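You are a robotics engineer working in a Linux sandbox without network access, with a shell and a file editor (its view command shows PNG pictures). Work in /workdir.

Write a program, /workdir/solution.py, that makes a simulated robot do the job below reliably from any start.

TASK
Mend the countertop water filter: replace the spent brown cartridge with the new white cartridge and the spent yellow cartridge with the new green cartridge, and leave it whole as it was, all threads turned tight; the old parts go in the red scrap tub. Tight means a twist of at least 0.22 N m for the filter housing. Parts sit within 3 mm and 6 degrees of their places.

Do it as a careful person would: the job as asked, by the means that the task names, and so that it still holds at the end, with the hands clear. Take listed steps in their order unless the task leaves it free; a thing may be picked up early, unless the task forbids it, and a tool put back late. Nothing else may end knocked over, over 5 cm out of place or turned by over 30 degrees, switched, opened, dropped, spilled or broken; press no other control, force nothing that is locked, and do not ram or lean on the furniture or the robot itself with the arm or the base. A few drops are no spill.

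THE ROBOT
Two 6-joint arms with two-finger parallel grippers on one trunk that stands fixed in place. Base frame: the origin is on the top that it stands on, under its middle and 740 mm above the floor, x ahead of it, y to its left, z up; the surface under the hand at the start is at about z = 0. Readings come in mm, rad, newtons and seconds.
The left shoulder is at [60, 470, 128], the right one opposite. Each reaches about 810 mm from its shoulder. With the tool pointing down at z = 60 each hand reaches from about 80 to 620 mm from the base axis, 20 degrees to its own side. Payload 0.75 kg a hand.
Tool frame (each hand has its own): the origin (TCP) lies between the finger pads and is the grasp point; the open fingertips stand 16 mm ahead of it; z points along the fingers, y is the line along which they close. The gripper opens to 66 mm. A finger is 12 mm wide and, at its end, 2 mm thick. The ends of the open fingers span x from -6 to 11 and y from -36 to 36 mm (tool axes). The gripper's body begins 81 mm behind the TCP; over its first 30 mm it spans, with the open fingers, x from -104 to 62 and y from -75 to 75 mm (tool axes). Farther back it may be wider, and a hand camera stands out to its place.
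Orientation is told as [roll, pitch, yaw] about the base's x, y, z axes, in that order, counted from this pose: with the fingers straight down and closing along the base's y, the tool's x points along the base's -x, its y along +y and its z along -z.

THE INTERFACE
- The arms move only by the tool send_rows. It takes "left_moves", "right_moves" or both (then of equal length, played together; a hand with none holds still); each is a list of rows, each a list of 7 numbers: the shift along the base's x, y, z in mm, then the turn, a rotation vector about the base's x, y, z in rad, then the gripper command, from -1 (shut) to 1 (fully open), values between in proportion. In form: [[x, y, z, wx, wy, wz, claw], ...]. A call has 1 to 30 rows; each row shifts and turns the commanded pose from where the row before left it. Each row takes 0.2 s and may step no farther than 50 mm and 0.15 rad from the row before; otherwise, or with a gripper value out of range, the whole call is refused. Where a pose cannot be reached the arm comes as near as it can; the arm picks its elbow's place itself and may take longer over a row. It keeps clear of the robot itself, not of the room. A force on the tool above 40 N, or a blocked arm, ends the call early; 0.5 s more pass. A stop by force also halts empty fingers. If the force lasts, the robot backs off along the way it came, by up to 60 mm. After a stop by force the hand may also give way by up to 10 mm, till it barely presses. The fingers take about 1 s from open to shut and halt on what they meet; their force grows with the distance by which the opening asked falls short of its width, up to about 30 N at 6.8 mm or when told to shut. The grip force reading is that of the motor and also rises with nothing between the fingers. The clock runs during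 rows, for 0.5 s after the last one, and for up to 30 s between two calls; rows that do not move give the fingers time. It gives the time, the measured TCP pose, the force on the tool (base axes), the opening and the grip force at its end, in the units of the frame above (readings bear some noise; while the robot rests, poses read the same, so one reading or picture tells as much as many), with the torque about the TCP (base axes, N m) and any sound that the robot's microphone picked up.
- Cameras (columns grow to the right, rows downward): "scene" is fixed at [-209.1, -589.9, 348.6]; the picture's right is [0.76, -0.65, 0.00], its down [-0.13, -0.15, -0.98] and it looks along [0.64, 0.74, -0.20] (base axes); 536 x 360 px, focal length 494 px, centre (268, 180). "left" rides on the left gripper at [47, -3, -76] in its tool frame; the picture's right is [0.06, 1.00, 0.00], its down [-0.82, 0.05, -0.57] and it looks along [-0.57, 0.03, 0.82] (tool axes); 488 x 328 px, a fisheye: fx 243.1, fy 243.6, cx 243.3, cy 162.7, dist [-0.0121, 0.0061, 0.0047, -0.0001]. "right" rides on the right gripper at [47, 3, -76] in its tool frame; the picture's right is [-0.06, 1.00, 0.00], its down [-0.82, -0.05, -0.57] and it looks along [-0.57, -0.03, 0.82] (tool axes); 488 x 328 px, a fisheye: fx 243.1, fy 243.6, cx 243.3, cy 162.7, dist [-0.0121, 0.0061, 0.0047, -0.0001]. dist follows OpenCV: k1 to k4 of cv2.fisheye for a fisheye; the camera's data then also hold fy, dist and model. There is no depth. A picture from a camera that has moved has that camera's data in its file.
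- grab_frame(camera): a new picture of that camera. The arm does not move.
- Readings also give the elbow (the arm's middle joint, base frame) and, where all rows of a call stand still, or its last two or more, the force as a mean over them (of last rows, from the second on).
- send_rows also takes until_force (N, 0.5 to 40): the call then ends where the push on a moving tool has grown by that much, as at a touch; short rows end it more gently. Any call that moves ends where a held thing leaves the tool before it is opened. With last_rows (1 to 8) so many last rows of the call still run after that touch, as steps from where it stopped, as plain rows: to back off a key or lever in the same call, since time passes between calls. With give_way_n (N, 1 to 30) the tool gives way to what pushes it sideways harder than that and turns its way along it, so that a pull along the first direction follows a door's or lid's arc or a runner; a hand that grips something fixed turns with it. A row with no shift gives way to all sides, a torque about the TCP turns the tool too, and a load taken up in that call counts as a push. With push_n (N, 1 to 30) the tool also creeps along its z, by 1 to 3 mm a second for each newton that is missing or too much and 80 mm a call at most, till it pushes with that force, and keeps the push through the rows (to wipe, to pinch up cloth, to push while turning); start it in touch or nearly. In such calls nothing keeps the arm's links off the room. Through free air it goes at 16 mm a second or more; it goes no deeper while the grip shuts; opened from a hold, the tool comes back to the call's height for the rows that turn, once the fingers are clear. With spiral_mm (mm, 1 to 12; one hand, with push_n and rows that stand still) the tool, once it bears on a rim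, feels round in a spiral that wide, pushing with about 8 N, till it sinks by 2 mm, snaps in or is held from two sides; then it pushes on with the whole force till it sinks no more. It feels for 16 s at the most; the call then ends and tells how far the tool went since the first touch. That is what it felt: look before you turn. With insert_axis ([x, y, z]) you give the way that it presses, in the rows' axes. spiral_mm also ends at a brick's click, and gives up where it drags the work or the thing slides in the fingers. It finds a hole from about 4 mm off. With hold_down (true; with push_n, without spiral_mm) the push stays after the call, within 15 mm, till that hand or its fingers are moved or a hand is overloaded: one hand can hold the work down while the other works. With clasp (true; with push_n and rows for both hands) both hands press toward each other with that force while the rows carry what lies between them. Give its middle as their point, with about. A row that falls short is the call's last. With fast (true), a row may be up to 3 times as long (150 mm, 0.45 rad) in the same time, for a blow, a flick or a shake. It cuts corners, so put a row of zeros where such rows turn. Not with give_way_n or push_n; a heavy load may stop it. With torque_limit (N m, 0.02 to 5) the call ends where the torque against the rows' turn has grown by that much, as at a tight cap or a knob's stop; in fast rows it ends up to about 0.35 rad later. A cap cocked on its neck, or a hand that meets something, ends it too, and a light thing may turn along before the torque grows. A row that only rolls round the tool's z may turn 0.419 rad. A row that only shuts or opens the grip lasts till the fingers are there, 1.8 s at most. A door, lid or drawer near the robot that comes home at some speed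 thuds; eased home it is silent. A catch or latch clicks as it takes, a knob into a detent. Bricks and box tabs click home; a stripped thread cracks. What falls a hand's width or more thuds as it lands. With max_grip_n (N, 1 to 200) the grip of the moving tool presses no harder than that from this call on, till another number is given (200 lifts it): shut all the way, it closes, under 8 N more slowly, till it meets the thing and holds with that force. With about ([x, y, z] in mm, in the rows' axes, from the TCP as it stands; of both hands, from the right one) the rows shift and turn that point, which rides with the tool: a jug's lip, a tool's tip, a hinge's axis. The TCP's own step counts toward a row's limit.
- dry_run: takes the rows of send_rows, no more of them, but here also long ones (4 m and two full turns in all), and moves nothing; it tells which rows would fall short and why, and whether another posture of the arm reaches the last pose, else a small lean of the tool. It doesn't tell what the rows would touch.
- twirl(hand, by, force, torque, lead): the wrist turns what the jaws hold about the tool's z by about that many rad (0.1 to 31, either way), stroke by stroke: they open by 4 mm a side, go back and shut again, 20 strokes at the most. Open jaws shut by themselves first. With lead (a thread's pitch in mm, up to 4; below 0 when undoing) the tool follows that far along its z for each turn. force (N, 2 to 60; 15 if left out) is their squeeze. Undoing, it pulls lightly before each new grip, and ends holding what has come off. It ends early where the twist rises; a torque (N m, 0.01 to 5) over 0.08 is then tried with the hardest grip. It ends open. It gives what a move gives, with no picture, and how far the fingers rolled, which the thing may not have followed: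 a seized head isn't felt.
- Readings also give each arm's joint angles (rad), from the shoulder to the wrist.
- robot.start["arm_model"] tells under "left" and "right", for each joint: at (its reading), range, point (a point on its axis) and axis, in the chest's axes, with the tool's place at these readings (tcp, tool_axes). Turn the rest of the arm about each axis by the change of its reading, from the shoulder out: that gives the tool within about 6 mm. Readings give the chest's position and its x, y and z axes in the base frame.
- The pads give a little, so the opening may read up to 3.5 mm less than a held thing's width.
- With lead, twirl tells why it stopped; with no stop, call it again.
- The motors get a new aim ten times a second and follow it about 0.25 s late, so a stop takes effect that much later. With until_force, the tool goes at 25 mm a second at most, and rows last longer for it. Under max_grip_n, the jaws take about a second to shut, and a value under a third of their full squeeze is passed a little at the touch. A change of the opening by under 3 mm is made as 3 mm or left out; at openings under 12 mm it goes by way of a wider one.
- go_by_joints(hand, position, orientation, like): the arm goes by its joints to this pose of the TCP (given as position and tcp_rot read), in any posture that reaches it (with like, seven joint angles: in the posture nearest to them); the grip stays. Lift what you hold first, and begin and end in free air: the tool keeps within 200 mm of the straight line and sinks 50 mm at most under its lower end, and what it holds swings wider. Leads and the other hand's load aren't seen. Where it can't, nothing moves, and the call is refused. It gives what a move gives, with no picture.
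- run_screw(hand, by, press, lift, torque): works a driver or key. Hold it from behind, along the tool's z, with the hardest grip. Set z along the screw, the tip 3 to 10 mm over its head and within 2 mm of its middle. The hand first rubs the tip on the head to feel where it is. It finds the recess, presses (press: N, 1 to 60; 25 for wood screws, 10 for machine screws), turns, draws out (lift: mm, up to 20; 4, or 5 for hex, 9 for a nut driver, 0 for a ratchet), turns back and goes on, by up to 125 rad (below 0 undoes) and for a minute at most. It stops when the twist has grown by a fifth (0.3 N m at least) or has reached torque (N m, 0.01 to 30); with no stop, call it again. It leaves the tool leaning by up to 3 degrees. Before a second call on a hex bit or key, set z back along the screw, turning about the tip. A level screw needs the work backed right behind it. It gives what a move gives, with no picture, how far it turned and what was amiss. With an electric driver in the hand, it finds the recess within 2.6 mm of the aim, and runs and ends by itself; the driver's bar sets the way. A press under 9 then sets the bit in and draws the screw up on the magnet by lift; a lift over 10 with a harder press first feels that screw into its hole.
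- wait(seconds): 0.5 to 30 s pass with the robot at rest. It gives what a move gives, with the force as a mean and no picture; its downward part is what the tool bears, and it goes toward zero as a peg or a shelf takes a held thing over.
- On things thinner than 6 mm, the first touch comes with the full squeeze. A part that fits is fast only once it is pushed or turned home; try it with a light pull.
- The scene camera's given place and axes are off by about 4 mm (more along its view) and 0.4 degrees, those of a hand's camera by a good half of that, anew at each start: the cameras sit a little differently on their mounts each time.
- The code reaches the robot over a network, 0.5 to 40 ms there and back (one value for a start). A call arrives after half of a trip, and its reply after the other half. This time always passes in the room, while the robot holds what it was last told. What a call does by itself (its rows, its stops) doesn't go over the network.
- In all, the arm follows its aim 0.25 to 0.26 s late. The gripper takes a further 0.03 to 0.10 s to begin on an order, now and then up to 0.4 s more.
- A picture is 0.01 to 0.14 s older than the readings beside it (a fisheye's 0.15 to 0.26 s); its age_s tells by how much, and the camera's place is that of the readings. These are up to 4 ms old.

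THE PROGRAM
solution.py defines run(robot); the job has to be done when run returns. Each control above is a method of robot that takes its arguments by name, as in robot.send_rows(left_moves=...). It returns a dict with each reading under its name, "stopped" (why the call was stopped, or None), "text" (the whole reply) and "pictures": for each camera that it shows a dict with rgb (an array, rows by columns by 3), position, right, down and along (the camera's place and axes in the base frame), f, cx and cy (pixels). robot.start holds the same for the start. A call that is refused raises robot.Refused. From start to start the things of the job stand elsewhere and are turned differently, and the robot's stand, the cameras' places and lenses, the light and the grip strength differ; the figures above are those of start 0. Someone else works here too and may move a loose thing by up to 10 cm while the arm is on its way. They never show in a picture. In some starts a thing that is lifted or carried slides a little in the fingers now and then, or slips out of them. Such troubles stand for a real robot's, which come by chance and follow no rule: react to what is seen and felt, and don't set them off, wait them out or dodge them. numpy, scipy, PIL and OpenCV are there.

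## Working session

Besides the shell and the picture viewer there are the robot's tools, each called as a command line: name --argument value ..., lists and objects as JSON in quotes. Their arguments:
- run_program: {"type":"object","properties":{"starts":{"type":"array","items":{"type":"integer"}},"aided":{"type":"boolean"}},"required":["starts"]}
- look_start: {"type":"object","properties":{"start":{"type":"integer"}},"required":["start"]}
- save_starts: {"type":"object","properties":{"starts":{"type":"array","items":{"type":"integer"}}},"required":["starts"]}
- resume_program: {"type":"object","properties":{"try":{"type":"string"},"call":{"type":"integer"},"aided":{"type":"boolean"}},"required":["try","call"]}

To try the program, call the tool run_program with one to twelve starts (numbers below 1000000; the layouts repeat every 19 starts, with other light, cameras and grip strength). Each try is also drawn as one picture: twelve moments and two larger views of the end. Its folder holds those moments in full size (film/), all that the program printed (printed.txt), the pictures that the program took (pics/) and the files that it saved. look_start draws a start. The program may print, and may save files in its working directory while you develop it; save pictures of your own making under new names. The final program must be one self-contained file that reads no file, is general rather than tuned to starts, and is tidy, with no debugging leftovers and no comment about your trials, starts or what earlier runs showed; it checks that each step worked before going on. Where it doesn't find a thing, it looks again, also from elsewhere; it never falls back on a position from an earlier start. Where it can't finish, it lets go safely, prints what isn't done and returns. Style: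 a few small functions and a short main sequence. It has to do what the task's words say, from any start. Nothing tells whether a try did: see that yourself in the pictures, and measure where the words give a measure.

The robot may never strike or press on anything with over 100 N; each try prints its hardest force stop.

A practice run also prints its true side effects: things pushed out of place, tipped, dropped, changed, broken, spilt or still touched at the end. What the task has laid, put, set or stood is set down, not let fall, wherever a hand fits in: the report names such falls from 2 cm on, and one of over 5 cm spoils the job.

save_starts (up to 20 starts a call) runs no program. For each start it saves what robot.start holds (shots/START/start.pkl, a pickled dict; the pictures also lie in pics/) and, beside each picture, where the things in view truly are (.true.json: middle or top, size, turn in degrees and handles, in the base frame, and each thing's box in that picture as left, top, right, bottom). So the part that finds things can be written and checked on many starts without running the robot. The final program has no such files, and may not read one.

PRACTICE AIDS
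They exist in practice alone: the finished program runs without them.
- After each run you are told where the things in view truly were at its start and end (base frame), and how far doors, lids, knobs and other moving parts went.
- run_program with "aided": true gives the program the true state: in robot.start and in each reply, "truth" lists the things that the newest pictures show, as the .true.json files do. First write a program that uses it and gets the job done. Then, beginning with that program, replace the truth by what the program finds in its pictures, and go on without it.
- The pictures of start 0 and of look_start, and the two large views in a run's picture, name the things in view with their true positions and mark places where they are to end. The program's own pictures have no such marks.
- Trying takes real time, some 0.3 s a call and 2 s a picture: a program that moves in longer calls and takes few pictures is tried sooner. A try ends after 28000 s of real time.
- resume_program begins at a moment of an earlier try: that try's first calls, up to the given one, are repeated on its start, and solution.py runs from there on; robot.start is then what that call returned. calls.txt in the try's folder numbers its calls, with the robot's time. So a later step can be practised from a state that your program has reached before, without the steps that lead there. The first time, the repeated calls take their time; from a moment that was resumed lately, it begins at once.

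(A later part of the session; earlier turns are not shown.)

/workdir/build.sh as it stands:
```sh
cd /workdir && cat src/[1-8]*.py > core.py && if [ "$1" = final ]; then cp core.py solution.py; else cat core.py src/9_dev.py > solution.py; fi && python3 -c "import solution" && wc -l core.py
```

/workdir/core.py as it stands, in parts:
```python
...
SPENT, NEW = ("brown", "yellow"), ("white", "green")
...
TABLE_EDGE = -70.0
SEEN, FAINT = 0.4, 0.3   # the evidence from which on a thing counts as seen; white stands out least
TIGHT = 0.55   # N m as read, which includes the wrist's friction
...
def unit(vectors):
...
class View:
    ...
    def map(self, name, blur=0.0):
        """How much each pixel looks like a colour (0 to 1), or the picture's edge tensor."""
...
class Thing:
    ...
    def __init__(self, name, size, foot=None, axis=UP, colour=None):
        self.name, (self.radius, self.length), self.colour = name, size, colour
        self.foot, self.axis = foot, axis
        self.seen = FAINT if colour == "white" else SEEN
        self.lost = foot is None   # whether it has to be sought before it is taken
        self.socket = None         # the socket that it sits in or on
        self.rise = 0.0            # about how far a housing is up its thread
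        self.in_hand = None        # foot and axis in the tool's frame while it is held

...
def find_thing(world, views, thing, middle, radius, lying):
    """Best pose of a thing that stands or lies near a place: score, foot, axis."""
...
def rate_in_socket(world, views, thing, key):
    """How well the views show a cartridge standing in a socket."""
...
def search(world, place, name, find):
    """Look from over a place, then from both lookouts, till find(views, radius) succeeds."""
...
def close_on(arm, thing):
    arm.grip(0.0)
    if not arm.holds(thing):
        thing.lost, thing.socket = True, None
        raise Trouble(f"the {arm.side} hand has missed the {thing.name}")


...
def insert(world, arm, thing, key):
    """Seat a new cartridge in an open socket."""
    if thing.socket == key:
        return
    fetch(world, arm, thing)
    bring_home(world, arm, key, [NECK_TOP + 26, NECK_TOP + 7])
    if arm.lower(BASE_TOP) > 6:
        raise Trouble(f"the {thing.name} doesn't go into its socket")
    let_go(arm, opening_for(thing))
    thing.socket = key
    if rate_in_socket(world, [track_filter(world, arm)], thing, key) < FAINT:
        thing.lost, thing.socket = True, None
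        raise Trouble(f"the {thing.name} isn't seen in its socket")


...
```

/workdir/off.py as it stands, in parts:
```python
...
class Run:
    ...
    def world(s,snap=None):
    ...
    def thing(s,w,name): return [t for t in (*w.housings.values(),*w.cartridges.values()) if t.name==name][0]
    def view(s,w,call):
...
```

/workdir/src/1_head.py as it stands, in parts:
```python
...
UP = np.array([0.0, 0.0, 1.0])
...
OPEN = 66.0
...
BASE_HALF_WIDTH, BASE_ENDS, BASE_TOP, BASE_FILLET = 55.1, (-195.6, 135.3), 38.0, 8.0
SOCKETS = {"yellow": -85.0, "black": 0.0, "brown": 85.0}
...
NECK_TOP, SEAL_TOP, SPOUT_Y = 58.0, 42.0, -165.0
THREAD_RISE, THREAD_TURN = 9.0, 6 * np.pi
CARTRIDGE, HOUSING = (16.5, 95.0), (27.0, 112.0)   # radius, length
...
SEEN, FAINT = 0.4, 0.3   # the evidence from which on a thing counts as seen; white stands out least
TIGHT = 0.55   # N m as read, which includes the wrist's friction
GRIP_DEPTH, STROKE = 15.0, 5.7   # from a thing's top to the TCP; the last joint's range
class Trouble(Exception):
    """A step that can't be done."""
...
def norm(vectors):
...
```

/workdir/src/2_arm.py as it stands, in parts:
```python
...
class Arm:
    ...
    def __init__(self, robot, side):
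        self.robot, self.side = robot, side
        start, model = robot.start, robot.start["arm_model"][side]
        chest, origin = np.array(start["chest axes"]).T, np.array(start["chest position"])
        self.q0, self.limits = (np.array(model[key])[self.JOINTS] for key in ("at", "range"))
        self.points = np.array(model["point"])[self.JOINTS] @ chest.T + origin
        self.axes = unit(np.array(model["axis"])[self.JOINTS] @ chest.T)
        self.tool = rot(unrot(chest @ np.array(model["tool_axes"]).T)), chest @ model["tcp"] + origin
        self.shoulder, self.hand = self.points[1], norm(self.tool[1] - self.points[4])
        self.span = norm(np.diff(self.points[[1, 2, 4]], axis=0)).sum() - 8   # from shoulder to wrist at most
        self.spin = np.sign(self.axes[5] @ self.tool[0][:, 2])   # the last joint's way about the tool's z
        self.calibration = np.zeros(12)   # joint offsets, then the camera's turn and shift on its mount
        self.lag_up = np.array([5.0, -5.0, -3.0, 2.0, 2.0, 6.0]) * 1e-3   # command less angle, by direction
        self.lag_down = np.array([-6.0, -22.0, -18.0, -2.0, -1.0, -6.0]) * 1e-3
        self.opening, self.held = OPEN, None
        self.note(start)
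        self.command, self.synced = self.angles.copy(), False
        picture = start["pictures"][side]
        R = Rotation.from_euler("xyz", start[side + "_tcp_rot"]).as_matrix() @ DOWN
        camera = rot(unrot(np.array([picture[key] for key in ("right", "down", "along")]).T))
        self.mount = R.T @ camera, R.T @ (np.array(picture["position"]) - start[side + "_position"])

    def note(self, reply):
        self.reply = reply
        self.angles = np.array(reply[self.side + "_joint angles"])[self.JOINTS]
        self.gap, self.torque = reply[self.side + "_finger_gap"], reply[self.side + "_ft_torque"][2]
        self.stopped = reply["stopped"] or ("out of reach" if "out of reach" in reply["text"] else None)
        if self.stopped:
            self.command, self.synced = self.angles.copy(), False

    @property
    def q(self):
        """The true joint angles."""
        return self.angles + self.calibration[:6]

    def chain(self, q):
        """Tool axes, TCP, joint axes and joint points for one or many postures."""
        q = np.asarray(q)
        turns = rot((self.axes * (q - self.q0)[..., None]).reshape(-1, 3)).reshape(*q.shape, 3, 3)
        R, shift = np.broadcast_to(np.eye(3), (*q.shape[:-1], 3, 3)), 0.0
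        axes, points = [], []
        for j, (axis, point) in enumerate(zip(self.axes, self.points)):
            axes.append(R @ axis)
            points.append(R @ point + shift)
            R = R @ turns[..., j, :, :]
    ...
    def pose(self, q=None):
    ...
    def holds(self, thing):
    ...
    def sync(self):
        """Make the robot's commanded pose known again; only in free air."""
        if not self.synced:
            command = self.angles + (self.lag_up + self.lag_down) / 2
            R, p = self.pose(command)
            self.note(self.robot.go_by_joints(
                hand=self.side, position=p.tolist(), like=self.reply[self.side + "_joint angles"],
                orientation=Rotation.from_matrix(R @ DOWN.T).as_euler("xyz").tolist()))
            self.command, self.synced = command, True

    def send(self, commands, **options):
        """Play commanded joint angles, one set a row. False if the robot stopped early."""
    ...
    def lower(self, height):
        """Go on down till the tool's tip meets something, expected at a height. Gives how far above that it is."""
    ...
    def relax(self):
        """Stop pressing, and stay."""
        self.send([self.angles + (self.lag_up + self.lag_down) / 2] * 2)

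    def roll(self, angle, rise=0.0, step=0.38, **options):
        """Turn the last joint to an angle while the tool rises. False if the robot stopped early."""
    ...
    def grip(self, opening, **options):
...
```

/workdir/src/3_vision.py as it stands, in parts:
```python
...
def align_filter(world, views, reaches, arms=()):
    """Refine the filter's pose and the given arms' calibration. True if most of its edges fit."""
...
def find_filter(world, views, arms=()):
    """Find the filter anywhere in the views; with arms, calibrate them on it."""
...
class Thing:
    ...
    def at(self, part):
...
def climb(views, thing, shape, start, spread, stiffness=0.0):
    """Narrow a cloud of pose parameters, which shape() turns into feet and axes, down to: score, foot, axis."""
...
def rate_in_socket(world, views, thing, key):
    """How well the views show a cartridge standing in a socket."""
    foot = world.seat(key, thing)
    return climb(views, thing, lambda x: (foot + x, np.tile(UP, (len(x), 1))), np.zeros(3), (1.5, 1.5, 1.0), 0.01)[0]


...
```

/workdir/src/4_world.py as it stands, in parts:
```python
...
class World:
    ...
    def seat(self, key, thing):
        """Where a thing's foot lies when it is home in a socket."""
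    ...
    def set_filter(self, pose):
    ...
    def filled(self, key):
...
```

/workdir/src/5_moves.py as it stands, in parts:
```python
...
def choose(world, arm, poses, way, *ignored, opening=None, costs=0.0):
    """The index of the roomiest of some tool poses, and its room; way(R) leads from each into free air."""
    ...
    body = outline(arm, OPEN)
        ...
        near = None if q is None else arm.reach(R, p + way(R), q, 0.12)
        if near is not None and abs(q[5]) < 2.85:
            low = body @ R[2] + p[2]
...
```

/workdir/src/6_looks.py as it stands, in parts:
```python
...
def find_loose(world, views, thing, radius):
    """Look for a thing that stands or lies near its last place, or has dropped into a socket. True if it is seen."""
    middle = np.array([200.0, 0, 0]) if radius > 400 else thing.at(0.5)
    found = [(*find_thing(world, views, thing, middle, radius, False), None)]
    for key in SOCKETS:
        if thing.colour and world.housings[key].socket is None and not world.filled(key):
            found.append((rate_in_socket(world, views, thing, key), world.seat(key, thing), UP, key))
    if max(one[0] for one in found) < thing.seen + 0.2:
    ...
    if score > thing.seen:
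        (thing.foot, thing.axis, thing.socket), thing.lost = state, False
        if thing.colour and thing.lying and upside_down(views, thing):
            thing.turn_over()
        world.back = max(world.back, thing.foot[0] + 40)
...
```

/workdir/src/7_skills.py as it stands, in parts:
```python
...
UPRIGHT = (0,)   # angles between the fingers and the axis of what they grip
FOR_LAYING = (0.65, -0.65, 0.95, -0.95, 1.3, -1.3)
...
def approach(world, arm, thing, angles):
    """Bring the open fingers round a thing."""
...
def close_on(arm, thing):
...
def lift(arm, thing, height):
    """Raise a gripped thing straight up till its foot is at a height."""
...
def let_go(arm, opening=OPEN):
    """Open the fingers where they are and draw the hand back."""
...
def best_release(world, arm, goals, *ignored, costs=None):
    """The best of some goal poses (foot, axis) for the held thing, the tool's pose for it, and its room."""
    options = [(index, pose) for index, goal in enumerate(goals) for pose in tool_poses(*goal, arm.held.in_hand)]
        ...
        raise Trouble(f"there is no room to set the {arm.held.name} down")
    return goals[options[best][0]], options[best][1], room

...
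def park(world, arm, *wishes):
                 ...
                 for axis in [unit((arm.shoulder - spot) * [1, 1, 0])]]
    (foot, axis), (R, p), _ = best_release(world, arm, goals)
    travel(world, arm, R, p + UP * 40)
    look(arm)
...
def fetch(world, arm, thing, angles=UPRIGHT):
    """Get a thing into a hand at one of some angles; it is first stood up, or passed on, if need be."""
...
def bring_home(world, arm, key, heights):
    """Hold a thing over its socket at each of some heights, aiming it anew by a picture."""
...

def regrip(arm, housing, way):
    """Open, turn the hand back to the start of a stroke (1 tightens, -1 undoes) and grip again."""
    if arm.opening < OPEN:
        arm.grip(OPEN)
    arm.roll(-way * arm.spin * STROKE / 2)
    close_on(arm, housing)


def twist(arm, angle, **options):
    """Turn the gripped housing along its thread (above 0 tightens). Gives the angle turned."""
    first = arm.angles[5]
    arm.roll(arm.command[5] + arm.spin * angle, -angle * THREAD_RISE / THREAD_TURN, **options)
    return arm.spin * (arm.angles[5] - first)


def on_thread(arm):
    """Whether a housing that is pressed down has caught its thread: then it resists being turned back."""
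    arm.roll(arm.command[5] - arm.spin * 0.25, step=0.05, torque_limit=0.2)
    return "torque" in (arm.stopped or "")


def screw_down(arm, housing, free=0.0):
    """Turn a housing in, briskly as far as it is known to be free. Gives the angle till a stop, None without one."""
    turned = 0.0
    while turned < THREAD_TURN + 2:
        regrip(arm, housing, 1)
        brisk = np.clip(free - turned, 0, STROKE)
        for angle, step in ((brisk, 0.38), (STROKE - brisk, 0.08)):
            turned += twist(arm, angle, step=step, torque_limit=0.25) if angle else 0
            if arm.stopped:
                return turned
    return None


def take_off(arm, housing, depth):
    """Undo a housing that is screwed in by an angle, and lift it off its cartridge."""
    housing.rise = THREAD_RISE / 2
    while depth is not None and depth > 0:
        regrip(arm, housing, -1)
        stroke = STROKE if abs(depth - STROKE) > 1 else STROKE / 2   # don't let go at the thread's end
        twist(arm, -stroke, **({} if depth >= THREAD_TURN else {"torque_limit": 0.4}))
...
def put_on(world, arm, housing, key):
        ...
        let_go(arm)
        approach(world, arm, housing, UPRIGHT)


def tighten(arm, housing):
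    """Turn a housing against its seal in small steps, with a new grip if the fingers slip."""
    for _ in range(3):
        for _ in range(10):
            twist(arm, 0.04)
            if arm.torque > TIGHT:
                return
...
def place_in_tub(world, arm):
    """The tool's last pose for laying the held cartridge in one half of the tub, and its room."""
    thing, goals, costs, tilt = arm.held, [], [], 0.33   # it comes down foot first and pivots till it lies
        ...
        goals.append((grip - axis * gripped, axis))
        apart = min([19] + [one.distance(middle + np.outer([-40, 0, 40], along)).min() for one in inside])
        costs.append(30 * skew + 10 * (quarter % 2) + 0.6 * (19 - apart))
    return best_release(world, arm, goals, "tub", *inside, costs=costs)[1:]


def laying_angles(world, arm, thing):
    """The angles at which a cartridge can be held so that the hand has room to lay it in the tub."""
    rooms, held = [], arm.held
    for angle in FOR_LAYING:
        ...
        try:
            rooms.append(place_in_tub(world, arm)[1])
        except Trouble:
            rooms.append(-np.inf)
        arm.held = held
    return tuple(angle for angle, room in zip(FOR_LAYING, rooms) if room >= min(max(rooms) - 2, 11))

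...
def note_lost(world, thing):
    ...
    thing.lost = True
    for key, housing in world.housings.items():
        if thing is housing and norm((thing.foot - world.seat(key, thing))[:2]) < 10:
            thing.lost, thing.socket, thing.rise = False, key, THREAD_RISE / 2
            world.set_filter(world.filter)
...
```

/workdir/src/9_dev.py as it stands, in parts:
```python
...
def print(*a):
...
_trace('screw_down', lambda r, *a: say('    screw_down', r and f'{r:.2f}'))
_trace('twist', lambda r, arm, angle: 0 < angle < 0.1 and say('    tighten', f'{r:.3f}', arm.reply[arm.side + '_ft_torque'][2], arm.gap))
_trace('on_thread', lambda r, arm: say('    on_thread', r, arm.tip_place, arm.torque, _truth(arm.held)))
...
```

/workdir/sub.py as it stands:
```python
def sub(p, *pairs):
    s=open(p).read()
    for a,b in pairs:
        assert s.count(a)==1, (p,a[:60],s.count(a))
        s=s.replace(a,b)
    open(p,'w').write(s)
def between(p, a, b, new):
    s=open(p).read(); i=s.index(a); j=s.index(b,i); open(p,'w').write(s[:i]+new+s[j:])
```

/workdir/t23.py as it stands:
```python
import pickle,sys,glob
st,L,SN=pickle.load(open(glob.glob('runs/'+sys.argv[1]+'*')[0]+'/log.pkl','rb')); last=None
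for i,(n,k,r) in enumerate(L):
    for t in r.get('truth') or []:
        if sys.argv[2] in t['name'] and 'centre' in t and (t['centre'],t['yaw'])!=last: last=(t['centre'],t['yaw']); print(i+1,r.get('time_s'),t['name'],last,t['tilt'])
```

```bash
cd /workdir && cat > ed.py <<'E'
from sub import *
sub('src/2_arm.py',
('self.command, self.synced = self.angles.copy(), False\n        picture','self.command, self.synced = self.balance, False\n        picture'),
('            self.command, self.synced = self.angles.copy(), False\n','            self.command, self.synced = self.balance, False\n'),
('''    @property
    def q(self):''','''    @property
    def balance(self):
        """The command under which the arm stays where it is and presses on nothing."""
        return self.angles + (self.lag_up + self.lag_down) / 2

    @property
    def q(self):'''),
('command = self.angles + (self.lag_up + self.lag_down) / 2\n','command = self.balance\n'),
('''        """Stop pressing, and stay."""
        self.send([self.angles + (self.lag_up + self.lag_down) / 2] * 2)''','''        self.send([self.balance] * 2)'''))
sub('src/5_moves.py',('if near is not None and abs(q[5]) < 2.85:','if near is not None and abs(q[5]) < 2.85 and min(q[4], near[4]) > 0.35:   # a straight wrist is singular'))
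between('src/7_skills.py','def regrip','def tighten','''def regrip(arm, housing, way):
    """Open, turn the hand back to the start of a stroke (1 tightens, -1 undoes) and grip again."""
    if arm.opening < OPEN:
        arm.grip(OPEN)
    above = arm.pose()[1][2] - (SEAL_TOP + housing.length - GRIP_DEPTH)
    arm.roll(-way * arm.spin * STROKE / 2, np.clip(above, 0, THREAD_RISE) - above)
    close_on(arm, housing)


def stroke_left(arm):
    """How far the last joint can still turn the tightening way."""
    return STROKE / 2 - arm.spin * arm.command[5]


def twist(arm, housing, angle, **options):
    """Turn the gripped housing along its thread (above 0 tightens). Gives the angle turned."""
    first = arm.angles[5]
    arm.roll(arm.command[5] + arm.spin * angle, -angle * THREAD_RISE / THREAD_TURN, **options)
    if not arm.holds(housing):
        raise Trouble(f"the {arm.side} fingers have slipped off the {housing.name}")
    return arm.spin * (arm.angles[5] - first)


def on_thread(arm):
    """Whether a housing that is pressed down has caught its thread: then it resists being turned back."""
    arm.roll(arm.command[5] - arm.spin * 0.25, step=0.05, torque_limit=0.2)
    return "torque" in (arm.stopped or "")


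def screw_down(arm, housing, free=0.0):
    """Turn a housing in, briskly as far as it is known to be free. Gives the angle till a stop, None without one."""
    turned = 0.0
    while turned < THREAD_TURN + 2:
        if not turned or stroke_left(arm) < 0.1:
            regrip(arm, housing, 1)
        angle, step = (free - turned, 0.38) if free - turned > 0.3 else (2.3, 0.08)
        turned += twist(arm, housing, min(angle, stroke_left(arm)), step=step, torque_limit=0.25)
        if arm.stopped or arm.torque > SNUG:
            return turned
    return None


def take_off(arm, housing, depth):
    """Undo a housing that is screwed in by an angle, and lift it off its cartridge."""
    housing.rise = THREAD_RISE / 2
    while depth is not None and depth > 0:
        regrip(arm, housing, -1)
        stroke = STROKE if abs(depth - STROKE) > 1 else STROKE / 2   # don't let go at the thread's end
        twist(arm, housing, -stroke, **({} if depth >= THREAD_TURN else {"torque_limit": 0.4}))
        if arm.stopped or abs(arm.torque) > SNUG:
            raise Trouble(f"the {housing.name} doesn't turn freely")
        depth -= stroke
    lift(arm, housing, BASE_TOP + CARTRIDGE[1] + 10)


def put_on(world, arm, housing, key):
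    """Lower a housing over its cartridge and start it on its thread. Gives the angle that it is in by."""
    fetch(world, arm, housing)
    bring_home(world, arm, key, [BASE_TOP + CARTRIDGE[1] + 12, NECK_TOP + 9])
    if not any(arm.lower(SEAL_TOP + THREAD_RISE) < 10 and on_thread(arm) for _ in range(2)):
        raise Trouble(f"the {housing.name} doesn't find its thread")
    arm.held = housing.in_hand = None
    housing.socket, housing.rise = key, THREAD_RISE / 2
    world.set_filter(world.filter)
    turned = twist(arm, housing, np.clip(stroke_left(arm), 0, 1), torque_limit=0.25)
    if norm(arm.pose()[0][:2, 2]) > 0.06:   # it has pivoted in the fingers
        let_go(arm)
        approach(world, arm, housing, UPRIGHT)
    return turned


''')
sub('src/7_skills.py',('twist(arm, 0.04)','twist(arm, housing, 0.04)'),
('''        approach(world, arm, housing, UPRIGHT)
        free = 0.0
    else:
        put_on(world, arm, housing, key)
        free = THREAD_TURN - 1
    turned = screw_down(arm, housing, free)
    if turned is None or turned < free - 2:
        take_off(arm, housing, turned)
''','''        approach(world, arm, housing, UPRIGHT)
        depth = free = 0.0
    else:
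        depth = put_on(world, arm, housing, key)
        free = THREAD_TURN - 1 - depth
    turned = screw_down(arm, housing, free)
    if turned is None or turned < free - 2:
        take_off(arm, housing, turned and depth + turned)
'''),
('return goals[options[best][0]], options[best][1], room','return *options[best], room'),
('"""The best of some goal poses (foot, axis) for the held thing, the tool\'s pose for it, and its room."""','"""The index of the best of some goals (foot, axis) for the held thing, the tool\'s pose for it, and its room."""'),
('''    (foot, axis), (R, p), _ = best_release(world, arm, goals)
''','''    index, (R, p), _ = best_release(world, arm, goals)
    foot, axis = goals[index]
'''),
('costs.append(30 * skew + 10 * (quarter % 2) + 0.6 * (19 - apart))','costs.append(30 * skew + 10 * (quarter % 2) + 1.5 * (15 - apart))'),
('apart = min([19] +','apart = min([15] +'),
('''    return best_release(world, arm, goals, "tub", *inside, costs=costs)[1:]
''','''    index, pose, room = best_release(world, arm, goals, "tub", *inside, costs=costs)
    return pose, min(room, 12) - costs[index]
'''),
('in one half of the tub, and its room.','in one half of the tub, and how good it is.'),
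('''    rooms, held = [], arm.held''','''    merits, held = [], arm.held'''),
('rooms.append(place_in_tub(world, arm)[1])','merits.append(place_in_tub(world, arm)[1])'),
('rooms.append(-np.inf)','merits.append(-np.inf)'),
('return tuple(angle for angle, room in zip(FOR_LAYING, rooms) if room >= min(max(rooms) - 2, 11))','return tuple(angle for angle, merit in zip(FOR_LAYING, merits) if merit >= max(merits) - 2)'))
sub('src/1_head.py',('TIGHT = 0.55   # N m as read, which includes','SNUG, TIGHT = 0.33, 0.55   # N m as read, which includes'))
sub('src/6_looks.py',('''    for key in SOCKETS:
        if thing.colour and world.housings[key].socket is None and not world.filled(key):
            found.append''','''    for key, housing in world.housings.items():
        if thing is housing or thing.colour and housing.socket is None and not world.filled(key):
            found.append'''),
('''    middle = np.array([200.0, 0, 0]) if radius > 400 else thing.at(0.5)
''','''    middle, was = np.array([200.0, 0, 0]) if radius > 400 else thing.at(0.5), world.filter
    if not thing.colour and not (align_filter(world, views, (8, 5, 3)) or find_filter(world, views)):
        world.set_filter(was)
'''),
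('''        (thing.foot, thing.axis, thing.socket), thing.lost = state, False
''','''        (thing.foot, thing.axis, thing.socket), thing.lost = state, False
        thing.rise = THREAD_RISE / 2 if thing.socket and not thing.colour else 0.0
'''))
sub('src/3_vision.py',('''    """How well the views show a cartridge standing in a socket."""
    foot = world.seat(key, thing)
    return climb(views, thing, lambda x: (foot + x, np.tile(UP, (len(x), 1))), np.zeros(3), (1.5, 1.5, 1.0), 0.01)[0]''',
'''    """How well the views show a thing standing in a socket."""
    play = 1.0 if thing.colour else THREAD_RISE / 2
    foot = world.seat(key, thing) + UP * (play - 1)
    return climb(views, thing, lambda x: (foot + x, np.tile(UP, (len(x), 1))), np.zeros(3), (1.5, 1.5, play), 0.01)[0]'''))
sub('src/9_dev.py',("lambda r, arm, angle: 0 < angle","lambda r, arm, h, angle: 0 < angle"))
E
python3 ed.py && sh build.sh && cat off.py
```

```text
1571 core.py
import pickle,glob,sys,time,numpy as np,cv2
from viz import *
np.set_printoptions(precision=1,suppress=True,linewidth=200)
class Fake: Refused=KeyError
class Run:
    def __init__(s,name):
        s.dir=sorted(glob.glob(f'runs/{name}*'))[0] if not name.startswith('runs') else name
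        s.start,s.LOG,s.SNAP=pickle.load(open(s.dir+'/log.pkl','rb')); s.looks=[x for x in s.SNAP if x['kind']=='look']
        files=sorted((f for f in glob.glob(s.dir+'/pics/*.png') if not f.split('/')[-1].startswith('000')),key=lambda f:int(f.split('/')[-1].split('_')[0]))
        s.files=dict(zip([i+1 for i,x in enumerate(s.LOG) if x[0]=='grab_frame'],files))
    def world(s,snap=None):
        rb=Fake(); rb.start=s.start; w=World(rb)
        if snap:
            w.filter,w.tub,w.back=snap['filter'],snap['tub'],snap['back']
            for t in (*w.housings.values(),*w.cartridges.values()): t.foot,t.axis,t.socket,t.in_hand,t.lost,t.rise=snap['things'][t.name]
            for a,c,h in zip(w.arms,snap['cal'],snap['held']): a.calibration=c.copy(); a.held=h and s.thing(w,h)
        return w
    def thing(s,w,name): return [t for t in (*w.housings.values(),*w.cartridges.values()) if t.name==name][0]
    def view(s,w,call):
        name,k,r=s.LOG[call-1]; side=k['camera']; a=w.arms[side=='right']
        a.note([x[2] for x in s.LOG[:call] if side+'_position' in x[2]][-1])
        p=dict(r['pictures'][side]); p['rgb']=np.array(Image.open(s.files[call]).convert('RGB'))
        v=View(a,p); v.call=call; v.truth=r.get('truth'); return v
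    def at(s,call):
        sn=[x for x in s.looks if x['call']==call][0]; w=s.world(sn); return w,s.view(w,call)
    def survey(s):
        w=s.world(); return w,[s.view(w,x['call']) for x in s.looks[:20]]
def truth(views):
    T={}
    for v in views: T.update({t['name']:t for t in v.truth or [] if 'centre' in t})
    return T
```

```bash
cd /workdir && cat > t29.py <<'E'
from off import *
def job(d):
    out=[]
    try: r=Run(d)
    except Exception: return out
    seen=set()
    for sn in r.SNAP:
        if sn['kind']!='relocate' or sn['call']<80 or len(list(sn['things'].values())[0])!=6 or len(seen)>3: continue
        if tuple(sn['views']) in seen: continue
        seen.add(tuple(sn['views'])); w=r.world(sn); views=[r.view(w,c) for c in sn['views']]
        was=w.filter.copy(); a=align_filter(w,views,(8,5,3)); b=a or find_filter(w,views)
        if not b: w.set_filter(was)
        T=[t for v in views for t in v.truth or [] if 'centre' in t]
        blk=[t['centre'] for t in T if t['name']=='black cartridge']
        line=f"{d[5:]} {sn['call']} n{len(views)} align {a} {b} err {(w.filter[:2]-blk[0][:2]) if blk else None}"
        for k in SPENT:
            h=w.housings[k]; seat=w.seat(k,h); there=any(t['name']=='filter housing' and norm(np.array(t['centre'][:2])-seat[:2])<8 and t['centre'][2]<115 for t in T)
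            h.in_hand=None
            line+=f" | {k} {'THERE' if there else 'no'} {rate_in_socket(w,views,h,k):.2f}"
        out.append(line)
    return out
if __name__=='__main__':
    from multiprocessing import Pool
    for o in Pool(2).map(job,sorted(glob.glob('runs/01[5-9]*')+glob.glob('runs/02*')),1):
        for l in o: print(l)
E
time python3 t29.py
```

```text
multiprocessing.pool.RemoteTraceback: 
"""
Traceback (most recent call last):
  File "/workdir/t29.py", line 10, in job
    seen.add(tuple(sn['views'])); w=r.world(sn); views=[r.view(w,c) for c in sn['views']]
                                    ~~~~~~~^^^^
  File "/workdir/off.py", line 12, in world
    rb=Fake(); rb.start=s.start; w=World(rb)
                                   ~~~~~^^^^
  File "/workdir/core.py", line 785, in __init__
    self.arms = [Arm(robot, side) for side in ("left", "right")]
                 ~~~^^^^^^^^^^^^^
  File "/workdir/core.py", line 103, in __init__
    picture = start["pictures"][side]
              ~~~~~~~~~~~~~~~~~^^^^^^
KeyError: 'left'
"""

The above exception was the direct cause of the following exception:

Traceback (most recent call last):
  File "/workdir/t29.py", line 24, in <module>
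    for o in Pool(2).map(job,sorted(glob.glob('runs/01[5-9]*')+glob.glob('runs/02*')),1):
             ~~~~~~~~~~~^^^^^^^^^^^^^^^^^^^^^^^^^^^^^^^^^^^^^^^^^^^^^^^^^^^^^^^^^^^^^^^^
KeyError: 'left'

real	0m11.471s
user	0m17.131s
sys	0m0.593s
```

```bash
cd /workdir && sed -i "s/    seen=set()/    seen=set()\n    if 'left' not in r.start['pictures'] or 'right' not in r.start['pictures']: return out/" t29.py && time python3 t29.py
```

```text
018_start1 342 n6 align True True err [-0.4  1.4] | brown THERE 0.65 | yellow no 0.36
018_start7 122 n6 align True True err [5.8 2.5] | brown no 0.54 | yellow THERE 0.45
018_start7 153 n6 align True True err [5.4 1.8] | brown no 0.48 | yellow THERE 0.40
018_start7 185 n6 align True True err [5.6 1.6] | brown no 0.47 | yellow THERE 0.39
018_start7 216 n6 align True True err [5.7 1.7] | brown no 0.45 | yellow THERE 0.40
024_start2 992 n6 align True True err [1.3 0.6] | brown THERE 0.25 | yellow THERE 0.61
024_start2 1034 n12 align True True err [1.1 0.5] | brown THERE 0.51 | yellow THERE 0.57
024_start2 1055 n6 align True True err [1.4 1. ] | brown THERE 0.73 | yellow THERE 0.12
025_start12 341 n6 align True True err [-0.3 -1.1] | brown THERE 0.66 | yellow no 0.43
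025_start15 235 n6 align True True err [1.  2.5] | brown THERE 0.68 | yellow THERE 0.35
025_start2 255 n6 align False True err [0.9 0.3] | brown THERE 0.71 | yellow THERE 0.30
025_start2 281 n6 align False True err [0.1 0.6] | brown THERE 0.57 | yellow THERE 0.53
025_start2 327 n6 align False True err [0.2 0.2] | brown THERE 0.61 | yellow THERE 0.53
real	0m10.689s
user	0m16.433s
sys	0m0.401s
```

```bash
cd /workdir && grep -h -A1 "see housing" runs/01[5-9]*/trace.txt runs/02*/trace.txt | grep -B1 "track\|find_loose" | grep -v '^--' | paste - - | awk '{print}' | python3 -c "
import sys,re
from collections import Counter
c=[]
for l in sys.stdin:
    m=re.search(r'cartridge (\d\.\d\d) (\w+) (\d+).*err \[ *(\S+) +(\S+) +(\S+) *\]',l)
    if m: c.append((m[2],m[3],'ok' if abs(float(m[4]))+abs(float(m[5]))<25 else 'BAD',float(m[1])))
for k in sorted(set(x[:3] for x in c)): v=sorted(x[3] for x in c if x[:3]==k); print(k,len(v),v[:8],v[-2:])
"; n=$(grep -n "has missed" runs/025_start12/trace.txt | head -1 | cut -d: -f1); sed -n $((n-9)),$((n))p runs/025_start12/trace.txt | cut -c1-190;  python3 t23.py 025_start12 "spent yellow" | sed -n 6,16p
```

```text
('lying', '120', 'BAD') 2 [0.5, 0.51] [0.5, 0.51]
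('lying', '170', 'BAD') 3 [0.41, 0.45, 0.49] [0.45, 0.49]
('lying', '170', 'ok') 13 [0.28, 0.31, 0.52, 0.53, 0.54, 0.55, 0.55, 0.55] [0.62, 0.67]
('lying', '20', 'ok') 8 [0.7, 0.72, 0.73, 0.76, 0.8, 0.8, 0.81, 0.81] [0.81, 0.81]
('lying', '450', 'BAD') 1 [0.39] [0.39]
('standing', '120', 'ok') 2 [0.58, 0.59] [0.58, 0.59]
('standing', '170', 'ok') 2 [0.63, 0.72] [0.63, 0.72]
('standing', '20', 'ok') 70 [0.61, 0.61, 0.61, 0.62, 0.62, 0.62, 0.62, 0.62] [0.71, 0.72]
[309 t=535]        line l 1 p [ 38.9 120.   97.1] tip z 97.1 miss [ 1.5  3.8 -5. ] 1.0 F [-0.2, 6.6, 0.5] T [-0.06, -0.11, -0.01] j6 2.72 gap 53.0 
[310 t=536]        line l 1 p [ 39.4 117.4  99.4] tip z 99.4 miss [ 1.9  1.2 -2.7] 0.6 F [2.8, 5.4, -1.3] T [0.14, 0.14, -0.03] j6 2.69 gap 53.0 
[312 t=538]        line l 1 p [ 35.4 114.8 102.7] tip z 102.7 miss [-2.  -1.4  0.6] 0.7 F [-3.3, -5.1, -1.1] T [0.0, -0.08, -0.04] j6 2.75 gap 53.0 
[314 t=540]        line l 1 p [ 38.1 116.1 100.8] tip z 100.8 miss [ 0.6 -0.1 -1.3] 1.1 F [-1.8, -5.9, -1.7] T [0.18, -0.03, -0.11] j6 2.68 gap 53.0 
[314 t=540]        settle l 5 p [ 38.1 116.1 100.8] tip z 100.8 miss [ 0.6 -0.1 -1.3] 1.1 F [-1.8, -5.9, -1.7] T [0.18, -0.03, -0.11] j6 2.68 gap 53.0 
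[315 t=541]        line l 1 p [34.1 84.3 81. ] tip z 81.0 miss [-3.4 -1.   1. ] 0.8 F [-0.7, 7.6, 3.1] T [0.18, -0.04, -0.07] j6 2.92 gap 53.0 
[316 t=542]        line l 1 p [38.4 85.7 77.5] tip z 77.5 miss [ 0.9  0.4 -2.5] 0.6 F [-1.7, 0.5, -5.2] T [-0.1, -0.09, 0.0] j6 2.93 gap 53.0 
[317 t=543]        settle l 2 p [37.4 85.9 77.2] tip z 77.2 miss [-0.1  0.6 -2.8] 0.8 F [-2.1, 2.0, -5.9] T [-0.14, -0.06, -0.01] j6 2.94 gap 53.0 
[318 t=545]        grip l 1 p [38.4 83.8 80.4] tip z 80.4  F [-2.3, 0.3, -0.3] T [0.15, -0.04, -0.04] j6 2.94 gap 26.8 
[318 t=545] PRINT Mishap: the left hand has missed the yellow cartridge
287 495.6 spent yellow cartridge ([31.0, 90.0, 216.0], -121.0) 11
288 498.7 spent yellow cartridge ([34.0, 105.0, 104.0], -121.0) 2
291 502.4 spent yellow cartridge ([35.0, 97.0, 51.0], -121.0) 1
292 503.5 spent yellow cartridge ([35.0, 97.0, 48.0], -121.0) 1
293 504.7 spent yellow cartridge ([35.0, 98.0, 48.0], -121.0) 1
294 505.6 spent yellow cartridge ([34.0, 99.0, 49.0], -121.0) 1
295 506.7 spent yellow cartridge ([34.0, 99.0, 48.0], -120.0) 0
318 544.6 spent yellow cartridge ([36.0, 98.0, 49.0], -119.0) 1
319 545.7 spent yellow cartridge ([36.0, 99.0, 48.0], -119.0) 1
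353 596.5 spent yellow cartridge ([36.0, 100.0, 48.0], -118.0) 1
354 598.2 spent yellow cartridge ([37.0, 101.0, 86.0], -118.0) 0
```

```bash
cd /workdir && n=$(grep -n "has missed" runs/025_start12/trace.txt | head -1 | cut -d: -f1); sed -n $((n-38)),$((n-9))p runs/025_start12/trace.txt | grep -v choose | cut -c1-190; cat t7.py
```

```text
[286 t=492]        line r 1 p [ 198.3 -155.5  256.4] tip z 178.3 miss [-0.2 -0.6  3.3] 0.2 F [-1.3, -3.5, -5.9] T [0.09, -0.09, -0.07] j6 0.92 gap 30.7 
[287 t=496]        swing r 1 p [ 33.4  82.9 245.6] tip z 169.2  F [1.5, -18.6, -9.1] T [0.07, 0.03, 0.14] j6 1.91 gap 30.7 
[288 t=499]        line r 1 p [ 36.5 102.3 133.5] tip z 55.5 miss [ 1.3  9.5 15.5] 2.6 F [-0.4, -20.7, -5.4] T [0.13, 0.08, 0.12] j6 1.91 gap 30.7 
[288 t=499]     margin -5
[290 t=500]     hold yellow cartridge 0.82 [ 0.2 -1.1 78.3] 0.1 gap 30.7 est [ 35.7 103.3 103.3] tilt 3.2 err [ 1.7 -1.7 -0.7] truetilt 2
[291 t=502]        line r 1 p [37.1 96.4 80.8] tip z 2.5 miss [ 2.6 -0.9 -2.5] 0.2 F [-0.9, 8.4, 1.6] T [-0.1, 0.07, 0.04] j6 1.91 gap 30.7 
[293 t=505]        lower r 2 p [37.1 97.5 77.7] tip z -0.6  F [-0.4, 14.9, 8.9] T [-0.27, -0.02, 0.11] j6 1.91 gap 30.7 -0.6134454258795472
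[293 t=505] >> let_go right
[295 t=507]        grip r 1 p [36.7 98.7 78.6] tip z 78.6  F [0.0, -7.4, -2.5] T [-0.12, -0.1, 0.0] j6 1.91 gap 52.5 
[296 t=509]        line r 1 p [ 36.8 104.3 143.1] tip z 143.1 miss [-0.3  7.1  3.5] 4.0 F [-1.8, 23.8, 3.4] T [-0.13, 0.05, -0.08] j6 1.91 gap 52.5 
[298 t=510]     see yellow cartridge 0.83 standing 20 [35.5 98.3  0. ]
[298 t=510]     track yellow cartridge est [35.5 98.3 47.5] tilt 0.0 err [ 1.5 -0.7 -0.5] truetilt 0
[298 t=510] >> pick left yellow cartridge
[299 t=511]        line r 1 p [ 36.8 103.9 146.3] tip z 146.3 miss [ 0.  -0.4 -0.7] 0.6 F [-0.7, 6.5, -1.6] T [0.1, -0.04, -0.03] j6 1.91 gap 52.5 
[301 t=520]        swing r 2 p [ 244.3 -423.4  283. ] tip z 283.0  F [4.4, 2.4, 5.2] T [0.03, 0.07, -0.12] j6 0.29 gap 52.5 
[302 t=522]        line r 1 p [ 257.7 -425.6  287. ] tip z 287.0 miss [-2.2 -2.6 -3. ] 0.4 F [-5.2, 1.5, -6.0] T [-0.07, -0.11, -0.15] j6 0.25 gap 52.5 
[303 t=523]        grip l 1 p [254.2 425.  291. ] tip z 291.0  F [-1.0, -1.7, -1.3] T [0.07, -0.12, 0.11] j6 0.22 gap 53.0 
[305 t=531]        swing l 2 p [ 35.8 147.7 153.5] tip z 153.5  F [1.5, -6.0, 2.7] T [0.07, -0.11, 0.04] j6 0.95 gap 53.0 
[306 t=532]        line l 1 p [ 34.8 148.9 114.9] tip z 114.9 miss [-0.6  1.8  0. ] 0.3 F [2.1, -1.3, 1.3] T [0.1, 0.1, -0.06] j6 2.29 gap 53.0 
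[308 t=534]     see yellow cartridge 0.76 standing 20 [37.5 85.3  0. ]
[308 t=534]     track yellow cartridge est [37.5 85.3 47.5] tilt 0.0 err [  3.5 -13.7  -0.5] truetilt 0
[309 t=535]        line l 1 p [ 38.9 120.   97.1] tip z 97.1 miss [ 1.5  3.8 -5. ] 1.0 F [-0.2, 6.6, 0.5] T [-0.06, -0.11, -0.01] j6 2.72 gap 53.0 
from off import *
r=Run(sys.argv[1]); ims=[]
for c in map(int,sys.argv[2:]):
    w,v=r.at(c); held=[a.held for a in w.arms if a.held]
    if v.arm.held: measure_hold(v,v.arm.held)
    im=draw(v,w,held,scale=1.3); cv2.putText(im,str(c),(5,20),0,0.7,(255,255,0),2); ims.append(im)
    print(c,[(t['name'][:8],t['centre'],t['tilt']) for t in v.truth if 'centre' in t and ('housing' in t['name'] or 'white' in t['name']) ])
sheet(ims,2)
```

```bash
cd /workdir && cat > t30.py <<'E'
from off import *
import core
def job(d):
    out=[]
    try: r=Run(d)
    except Exception: return out
    if 'left' not in r.start['pictures'] or 'right' not in r.start['pictures']: return out
    for sn in r.SNAP:
        if sn['kind']!='track' or sn['lying'] or len(list(sn['things'].values())[0])!=6: continue
        w=r.world(sn); v=r.view(w,sn['views'][0]); th=r.thing(w,sn['thing'])
        nm={'brown':'spent brown cartridge','yellow':'spent yellow cartridge'}.get(th.colour,f'{th.colour} cartridge') if th.colour else 'filter housing'
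        c=[t for t in v.truth or [] if t['name']==nm and 'centre' in t]
        if not c: continue
        t=min(c,key=lambda t:norm(np.array(t['centre'])-th.at(.5)))
        if t['tilt']>5 or norm(np.array(t['centre'])-th.at(.5))>25: continue
        s,foot,axis=find_thing(w,[v],th,th.at(.5),20,False)
        s2,foot2,_=climb([v],th,lambda x:(foot+x,np.tile(UP,(len(x),1))),np.zeros(3),(5,5,2.5),0.003)
        dep=np.degrees(np.arcsin(unit(v.eye-th.at(.5))[2])); h=UP*th.length/2
        out.append((dep,f"{d[5:]} {sn['call']} {th.name[:7]} dep {dep:.0f} s {s:.2f} err {foot+h-t['centre']} -> {s2:.2f} {foot2+h-t['centre']}",foot+h-t['centre'],foot2+h-t['centre'],bool(th.colour)))
    return out
if __name__=='__main__':
    from multiprocessing import Pool
    A=sorted(sum(Pool(2).map(job,sorted(glob.glob('runs/01[8-9]*')+glob.glob('runs/02*')),1),[]),key=lambda x:x[0])
    for a in A:
        if a[0]<42: print(a[1])
    for col in (True,False):
        B=[a for a in A if a[0]>=42 and a[4]==col]; print(col,len(B),np.sqrt(np.mean([a[2]**2 for a in B],0)),np.sqrt(np.mean([a[3]**2 for a in B],0)),np.mean([a[3] for a in B],0))
E
time python3 t30.py
```

```text
025_start12 308 yellow  dep 29 s 0.76 err [  3.5 -13.7  -0.5] -> 0.77 [  3.5 -12.8   0.4]
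025_start12 348 yellow  dep 29 s 0.77 err [ 6.  -3.1 -0.5] -> 0.78 [ 4.7 -2.5  0. ]
024_start2 754 yellow  dep 42 s 0.83 err [ 0.7 -4.9 -0.5] -> 0.83 [ 0.7 -5.2 -0.7]
True 339 [3.  2.  0.5] [2.9 2.1 1.5] [-1.5 -1.7 -1.2]
False 68 [4.3 2.1 0.8] [4.3 2.1 1.6] [-2.2  0.1  0.1]
real	0m31.691s
user	1m0.951s
sys	0m0.996s
```

```bash
cd /workdir && cat > ed.py <<'E'
from sub import *
sub('src/7_skills.py',('''        thing.lost, thing.socket = True, None
        raise Trouble(f"the {arm.side} hand has missed the {thing.name}")''','''        if abs(arm.gap - 2 * thing.radius) > 12 or not thing.socket:
            thing.lost, thing.socket = True, None
        raise Trouble(f"the {arm.side} hand has missed the {thing.name}")'''))
sub('src/3_vision.py',('self.seen = FAINT if colour == "white" else SEEN','self.seen = SEEN.get(colour, 0.4)'),
('(1.5, 1.5, play), 0.01)[0]','(1.5, 1.5, play), 0.01)[0] - 0.07 * (not thing.colour)'))
sub('src/1_head.py',('SEEN, FAINT = 0.4, 0.3   # the evidence from which on a thing counts as seen; white stands out least','SEEN = {"white": 0.3, None: 0.51}   # the evidence that a thing of a colour must have, if not 0.4'))
sub('src/7_skills.py',('thing, key) < FAINT:','thing, key) < SEEN["white"]:'))
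E
python3 ed.py && sh build.sh && grep -n "FAINT\|SEEN" core.py && python3 t25.py | cut -c1-120 | grep -v "0.65.*18.*0.65.*18"
```

```text
1572 core.py
32:SEEN = {"white": 0.3, None: 0.51}   # the evidence that a thing of a colour must have, if not 0.4
565:        self.seen = SEEN.get(colour, 0.4)
1488:    if rate_in_socket(world, [track_filter(world, arm)], thing, key) < SEEN["white"]:
7 tub [310. 226.] -90 | 6 0.65 room 12 at [  0. -18.] h 0 | 4 0.95 room 12 at [ 0. 18.] h 0 1.2s
12 tub [198. 234.] -75 | 4 0.95 room 12 at [-0. 18.] h 180 | 4 0.95 room 12 at [ -0. -18.] h 180 1.2s
```

run_program --starts '[2,15,17,12]' --aided true

```text
start 2: the program ran to its end; ended at 731 s after 440 calls; force stops 0; side effects: none; picture: runs/026_start2/film.png
truly, at the start (base frame, mm): red seal middle [200.0, 15.0, 40.0], turned -90.0 degrees; white cartridge middle [126.0, 221.0, 48.0], turned -26.0 degrees; red seal middle [200.0, -70.0, 40.0], turned -90.0 degrees; black cartridge middle [200.0, -70.0, 86.0], turned -90.0 degrees; red seal middle [200.0, -155.0, 40.0], turned -90.0 degrees; green cartridge middle [53.0, 140.0, 48.0], turned 65.0 degrees; filter housing middle [200.0, 15.0, 98.0], turned -90.0 degrees; filter housing middle [200.0, -70.0, 98.0], turned -90.0 degrees; filter housing middle [200.0, -155.0, 98.0], turned -90.0 degrees; filter spout middle [200.0, -265.0, 125.0], turned -90.0 degrees; spent brown cartridge middle [200.0, 15.0, 86.0], turned -90.0 degrees; spent yellow cartridge middle [200.0, -155.0, 86.0], turned -90.0 degrees; red scrap tub top [267.0, 238.0, 4.0], turned -96.0 degrees; leaflet middle [510.0, 76.0, 133.0], turned -88.0 degrees; seal board middle [340.0, -240.0, 13.0], turned -90.0 degrees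; red scrap tub middle [267.0, 238.0, 20.0], turned -96.0 degrees
truly, at the end (base frame, mm): red seal middle [200.0, 15.0, 40.0], turned -90.0 degrees; white cartridge middle [199.0, 15.0, 86.0], turned -71.0 degrees; red seal middle [200.0, -70.0, 40.0], turned -90.0 degrees; black cartridge middle [200.0, -70.0, 86.0], turned -90.0 degrees; red seal middle [200.0, -155.0, 40.0], turned -90.0 degrees; green cartridge middle [200.0, -154.0, 86.0], turned 96.0 degrees; filter housing middle [200.0, 15.0, 98.0], turned 33.0 degrees; filter housing middle [200.0, -70.0, 98.0], turned -90.0 degrees; filter housing middle [200.0, -155.0, 98.0], turned -103.0 degrees; filter spout middle [200.0, -264.0, 125.0], turned -90.0 degrees; spent brown cartridge middle [235.0, 250.0, 21.0], turned -12.0 degrees; spent yellow cartridge middle [285.0, 230.0, 21.0], turned -8.0 degrees; red scrap tub top [266.0, 239.0, 4.0], turned -95.0 degrees; red scrap tub middle [266.0, 239.0, 20.0], turned -95.0 degrees; seal board middle [340.0, -240.0, 13.0], turned -90.0 degrees; filter base middle [200.0, -91.0, 30.0], turned -90.0 degrees
The filter is mended.
calls 440 time 730.7 cpu 48

start 15: the program ran to its end; ended at 697 s after 414 calls; force stops 0; side effects: none; picture: runs/026_start15/film.png
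truly, at the start (base frame, mm): red seal middle [300.0, 15.0, 40.0], turned -90.0 degrees; white cartridge middle [199.0, 36.0, 48.0], turned 21.0 degrees; red seal middle [300.0, -70.0, 40.0], turned -90.0 degrees; black cartridge middle [300.0, -70.0, 86.0], turned -90.0 degrees; red seal middle [300.0, -155.0, 40.0], turned -90.0 degrees; green cartridge middle [192.0, -100.0, 48.0], turned -179.0 degrees; filter housing middle [300.0, 15.0, 98.0], turned -90.0 degrees; filter housing middle [300.0, -70.0, 98.0], turned -90.0 degrees; filter housing middle [300.0, -155.0, 98.0], turned -90.0 degrees; filter spout middle [300.0, -265.0, 125.0], turned -90.0 degrees; spent brown cartridge middle [300.0, 15.0, 86.0], turned -90.0 degrees; spent yellow cartridge middle [300.0, -155.0, 86.0], turned -90.0 degrees; red scrap tub top [305.0, 191.0, 4.0], turned 12.0 degrees; seal board middle [440.0, -240.0, 13.0], turned -90.0 degrees; red scrap tub middle [305.0, 191.0, 20.0], turned 12.0 degrees; filter base middle [300.0, -91.0, 30.0], turned -90.0 degrees
truly, at the end (base frame, mm): red seal middle [299.0, 16.0, 40.0], turned -90.0 degrees; white cartridge middle [300.0, 16.0, 86.0], turned -11.0 degrees; red seal middle [299.0, -69.0, 40.0], turned -90.0 degrees; black cartridge middle [300.0, -69.0, 86.0], turned -90.0 degrees; red seal middle [300.0, -154.0, 40.0], turned -90.0 degrees; green cartridge middle [300.0, -153.0, 86.0], turned -104.0 degrees; filter housing middle [299.0, 16.0, 98.0], turned 24.0 degrees; filter housing middle [299.0, -69.0, 98.0], turned -90.0 degrees; filter housing middle [300.0, -154.0, 98.0], turned -87.0 degrees; filter spout middle [300.0, -263.0, 125.0], turned -90.0 degrees; spent brown cartridge middle [294.0, 230.0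, 21.0], turned -78.0 degrees; spent yellow cartridge middle [316.0, 152.0, 20.0], turned 102.0 degrees; red scrap tub top [305.0, 191.0, 4.0], turned 12.0 degrees; red scrap tub middle [305.0, 191.0, 20.0], turned 12.0 degrees; seal board middle [440.0, -240.0, 13.0], turned -90.0 degrees; filter base middle [300.0, -90.0, 30.0], turned -90.0 degrees
Mishap: the yellow cartridge isn't where it was
The filter is mended.
calls 414 time 697.5 cpu 46

start 17: the program ran to its end; ended at 750 s after 458 calls; force stops 0; side effects: none; picture: runs/026_start17/film.png
truly, at the start (base frame, mm): red seal middle [200.0, 15.0, 40.0], turned -90.0 degrees; white cartridge middle [25.0, 281.0, 48.0], turned 89.0 degrees; red seal middle [200.0, -70.0, 40.0], turned -90.0 degrees; black cartridge middle [200.0, -70.0, 86.0], turned -90.0 degrees; red seal middle [200.0, -155.0, 40.0], turned -90.0 degrees; green cartridge middle [91.0, -153.0, 48.0], turned 8.0 degrees; filter housing middle [200.0, 15.0, 98.0], turned -90.0 degrees; filter housing middle [200.0, -70.0, 98.0], turned -90.0 degrees; filter housing middle [200.0, -155.0, 98.0], turned -90.0 degrees; filter spout middle [200.0, -265.0, 125.0], turned -90.0 degrees; spent brown cartridge middle [200.0, 15.0, 86.0], turned -90.0 degrees; spent yellow cartridge middle [200.0, -155.0, 86.0], turned -90.0 degrees; red scrap tub top [210.0, 260.0, 4.0], turned 11.0 degrees; leaflet middle [428.0, 137.0, 133.0], turned -89.0 degrees; seal board middle [340.0, -240.0, 13.0], turned -90.0 degrees; filter base middle [200.0, -91.0, 30.0], turned -90.0 degrees
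truly, at the end (base frame, mm): red seal middle [201.0, 15.0, 40.0], turned -90.0 degrees; white cartridge middle [201.0, 15.0, 86.0], turned 61.0 degrees; red seal middle [201.0, -70.0, 40.0], turned -90.0 degrees; black cartridge middle [201.0, -70.0, 86.0], turned -90.0 degrees; red seal middle [200.0, -155.0, 40.0], turned -90.0 degrees; green cartridge middle [200.0, -154.0, 86.0], turned 50.0 degrees; filter housing middle [201.0, 15.0, 98.0], turned 43.0 degrees; filter housing middle [201.0, -70.0, 98.0], turned -90.0 degrees; filter housing middle [200.0, -155.0, 98.0], turned -96.0 degrees; filter spout middle [200.0, -265.0, 125.0], turned -90.0 degrees; spent brown cartridge middle [194.0, 294.0, 21.0], turned -79.0 degrees; spent yellow cartridge middle [209.0, 235.0, 20.0], turned 101.0 degrees; red scrap tub top [210.0, 259.0, 4.0], turned 12.0 degrees; red scrap tub middle [210.0, 259.0, 20.0], turned 12.0 degrees; seal board middle [340.0, -240.0, 13.0], turned -90.0 degrees; leaflet middle [428.0, 137.0, 133.0], turned -89.0 degrees
Mishap: the housing of the brown cartridge doesn't find its thread
The filter is mended.
calls 458 time 749.8 cpu 46

start 12: the program ran to its end; ended at 823 s after 494 calls; force stops 0; side effects: none; picture: runs/026_start12/film.png
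truly, at the start (base frame, mm): red seal middle [200.0, 15.0, 40.0], turned -90.0 degrees; white cartridge middle [67.0, 223.0, 48.0], turned -97.0 degrees; red seal middle [200.0, -70.0, 40.0], turned -90.0 degrees; black cartridge middle [200.0, -70.0, 86.0], turned -90.0 degrees; red seal middle [200.0, -155.0, 40.0], turned -90.0 degrees; green cartridge middle [78.0, 43.0, 48.0], turned 63.0 degrees; filter housing middle [200.0, 15.0, 98.0], turned -90.0 degrees; filter housing middle [200.0, -70.0, 98.0], turned -90.0 degrees; filter housing middle [200.0, -155.0, 98.0], turned -90.0 degrees; filter spout middle [200.0, -265.0, 125.0], turned -90.0 degrees; spent brown cartridge middle [200.0, 15.0, 86.0], turned -90.0 degrees; spent yellow cartridge middle [200.0, -155.0, 86.0], turned -90.0 degrees; red scrap tub top [195.0, 235.0, 4.0], turned -75.0 degrees; leaflet middle [495.0, 2.0, 133.0], turned -90.0 degrees; seal board middle [340.0, -240.0, 13.0], turned -90.0 degrees; filter base middle [200.0, -91.0, 30.0], turned -90.0 degrees
truly, at the end (base frame, mm): red seal middle [200.0, 15.0, 40.0], turned -90.0 degrees; white cartridge middle [200.0, 14.0, 86.0], turned -114.0 degrees; red seal middle [200.0, -70.0, 40.0], turned -90.0 degrees; black cartridge middle [200.0, -70.0, 86.0], turned -90.0 degrees; red seal middle [200.0, -155.0, 40.0], turned -90.0 degrees; green cartridge middle [200.0, -155.0, 86.0], turned 78.0 degrees; filter housing middle [200.0, 15.0, 98.0], turned 46.0 degrees; filter housing middle [200.0, -70.0, 98.0], turned -90.0 degrees; filter housing middle [200.0, -155.0, 98.0], turned -89.0 degrees; filter spout middle [200.0, -265.0, 125.0], turned -90.0 degrees; spent brown cartridge middle [179.0, 231.0, 20.0],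 turned -174.0 degrees; spent yellow cartridge middle [220.0, 239.0, 21.0], turned -166.0 degrees; red scrap tub top [195.0, 235.0, 4.0], turned -75.0 degrees; red scrap tub middle [195.0, 235.0, 20.0], turned -75.0 degrees; seal board middle [340.0, -240.0, 13.0], turned -90.0 degrees; filter base middle [200.0, -91.0, 30.0], turned -90.0 degrees
Mishap: the tub isn't where it was
The filter is mended.
calls 494 time 823.0 cpu 64
```

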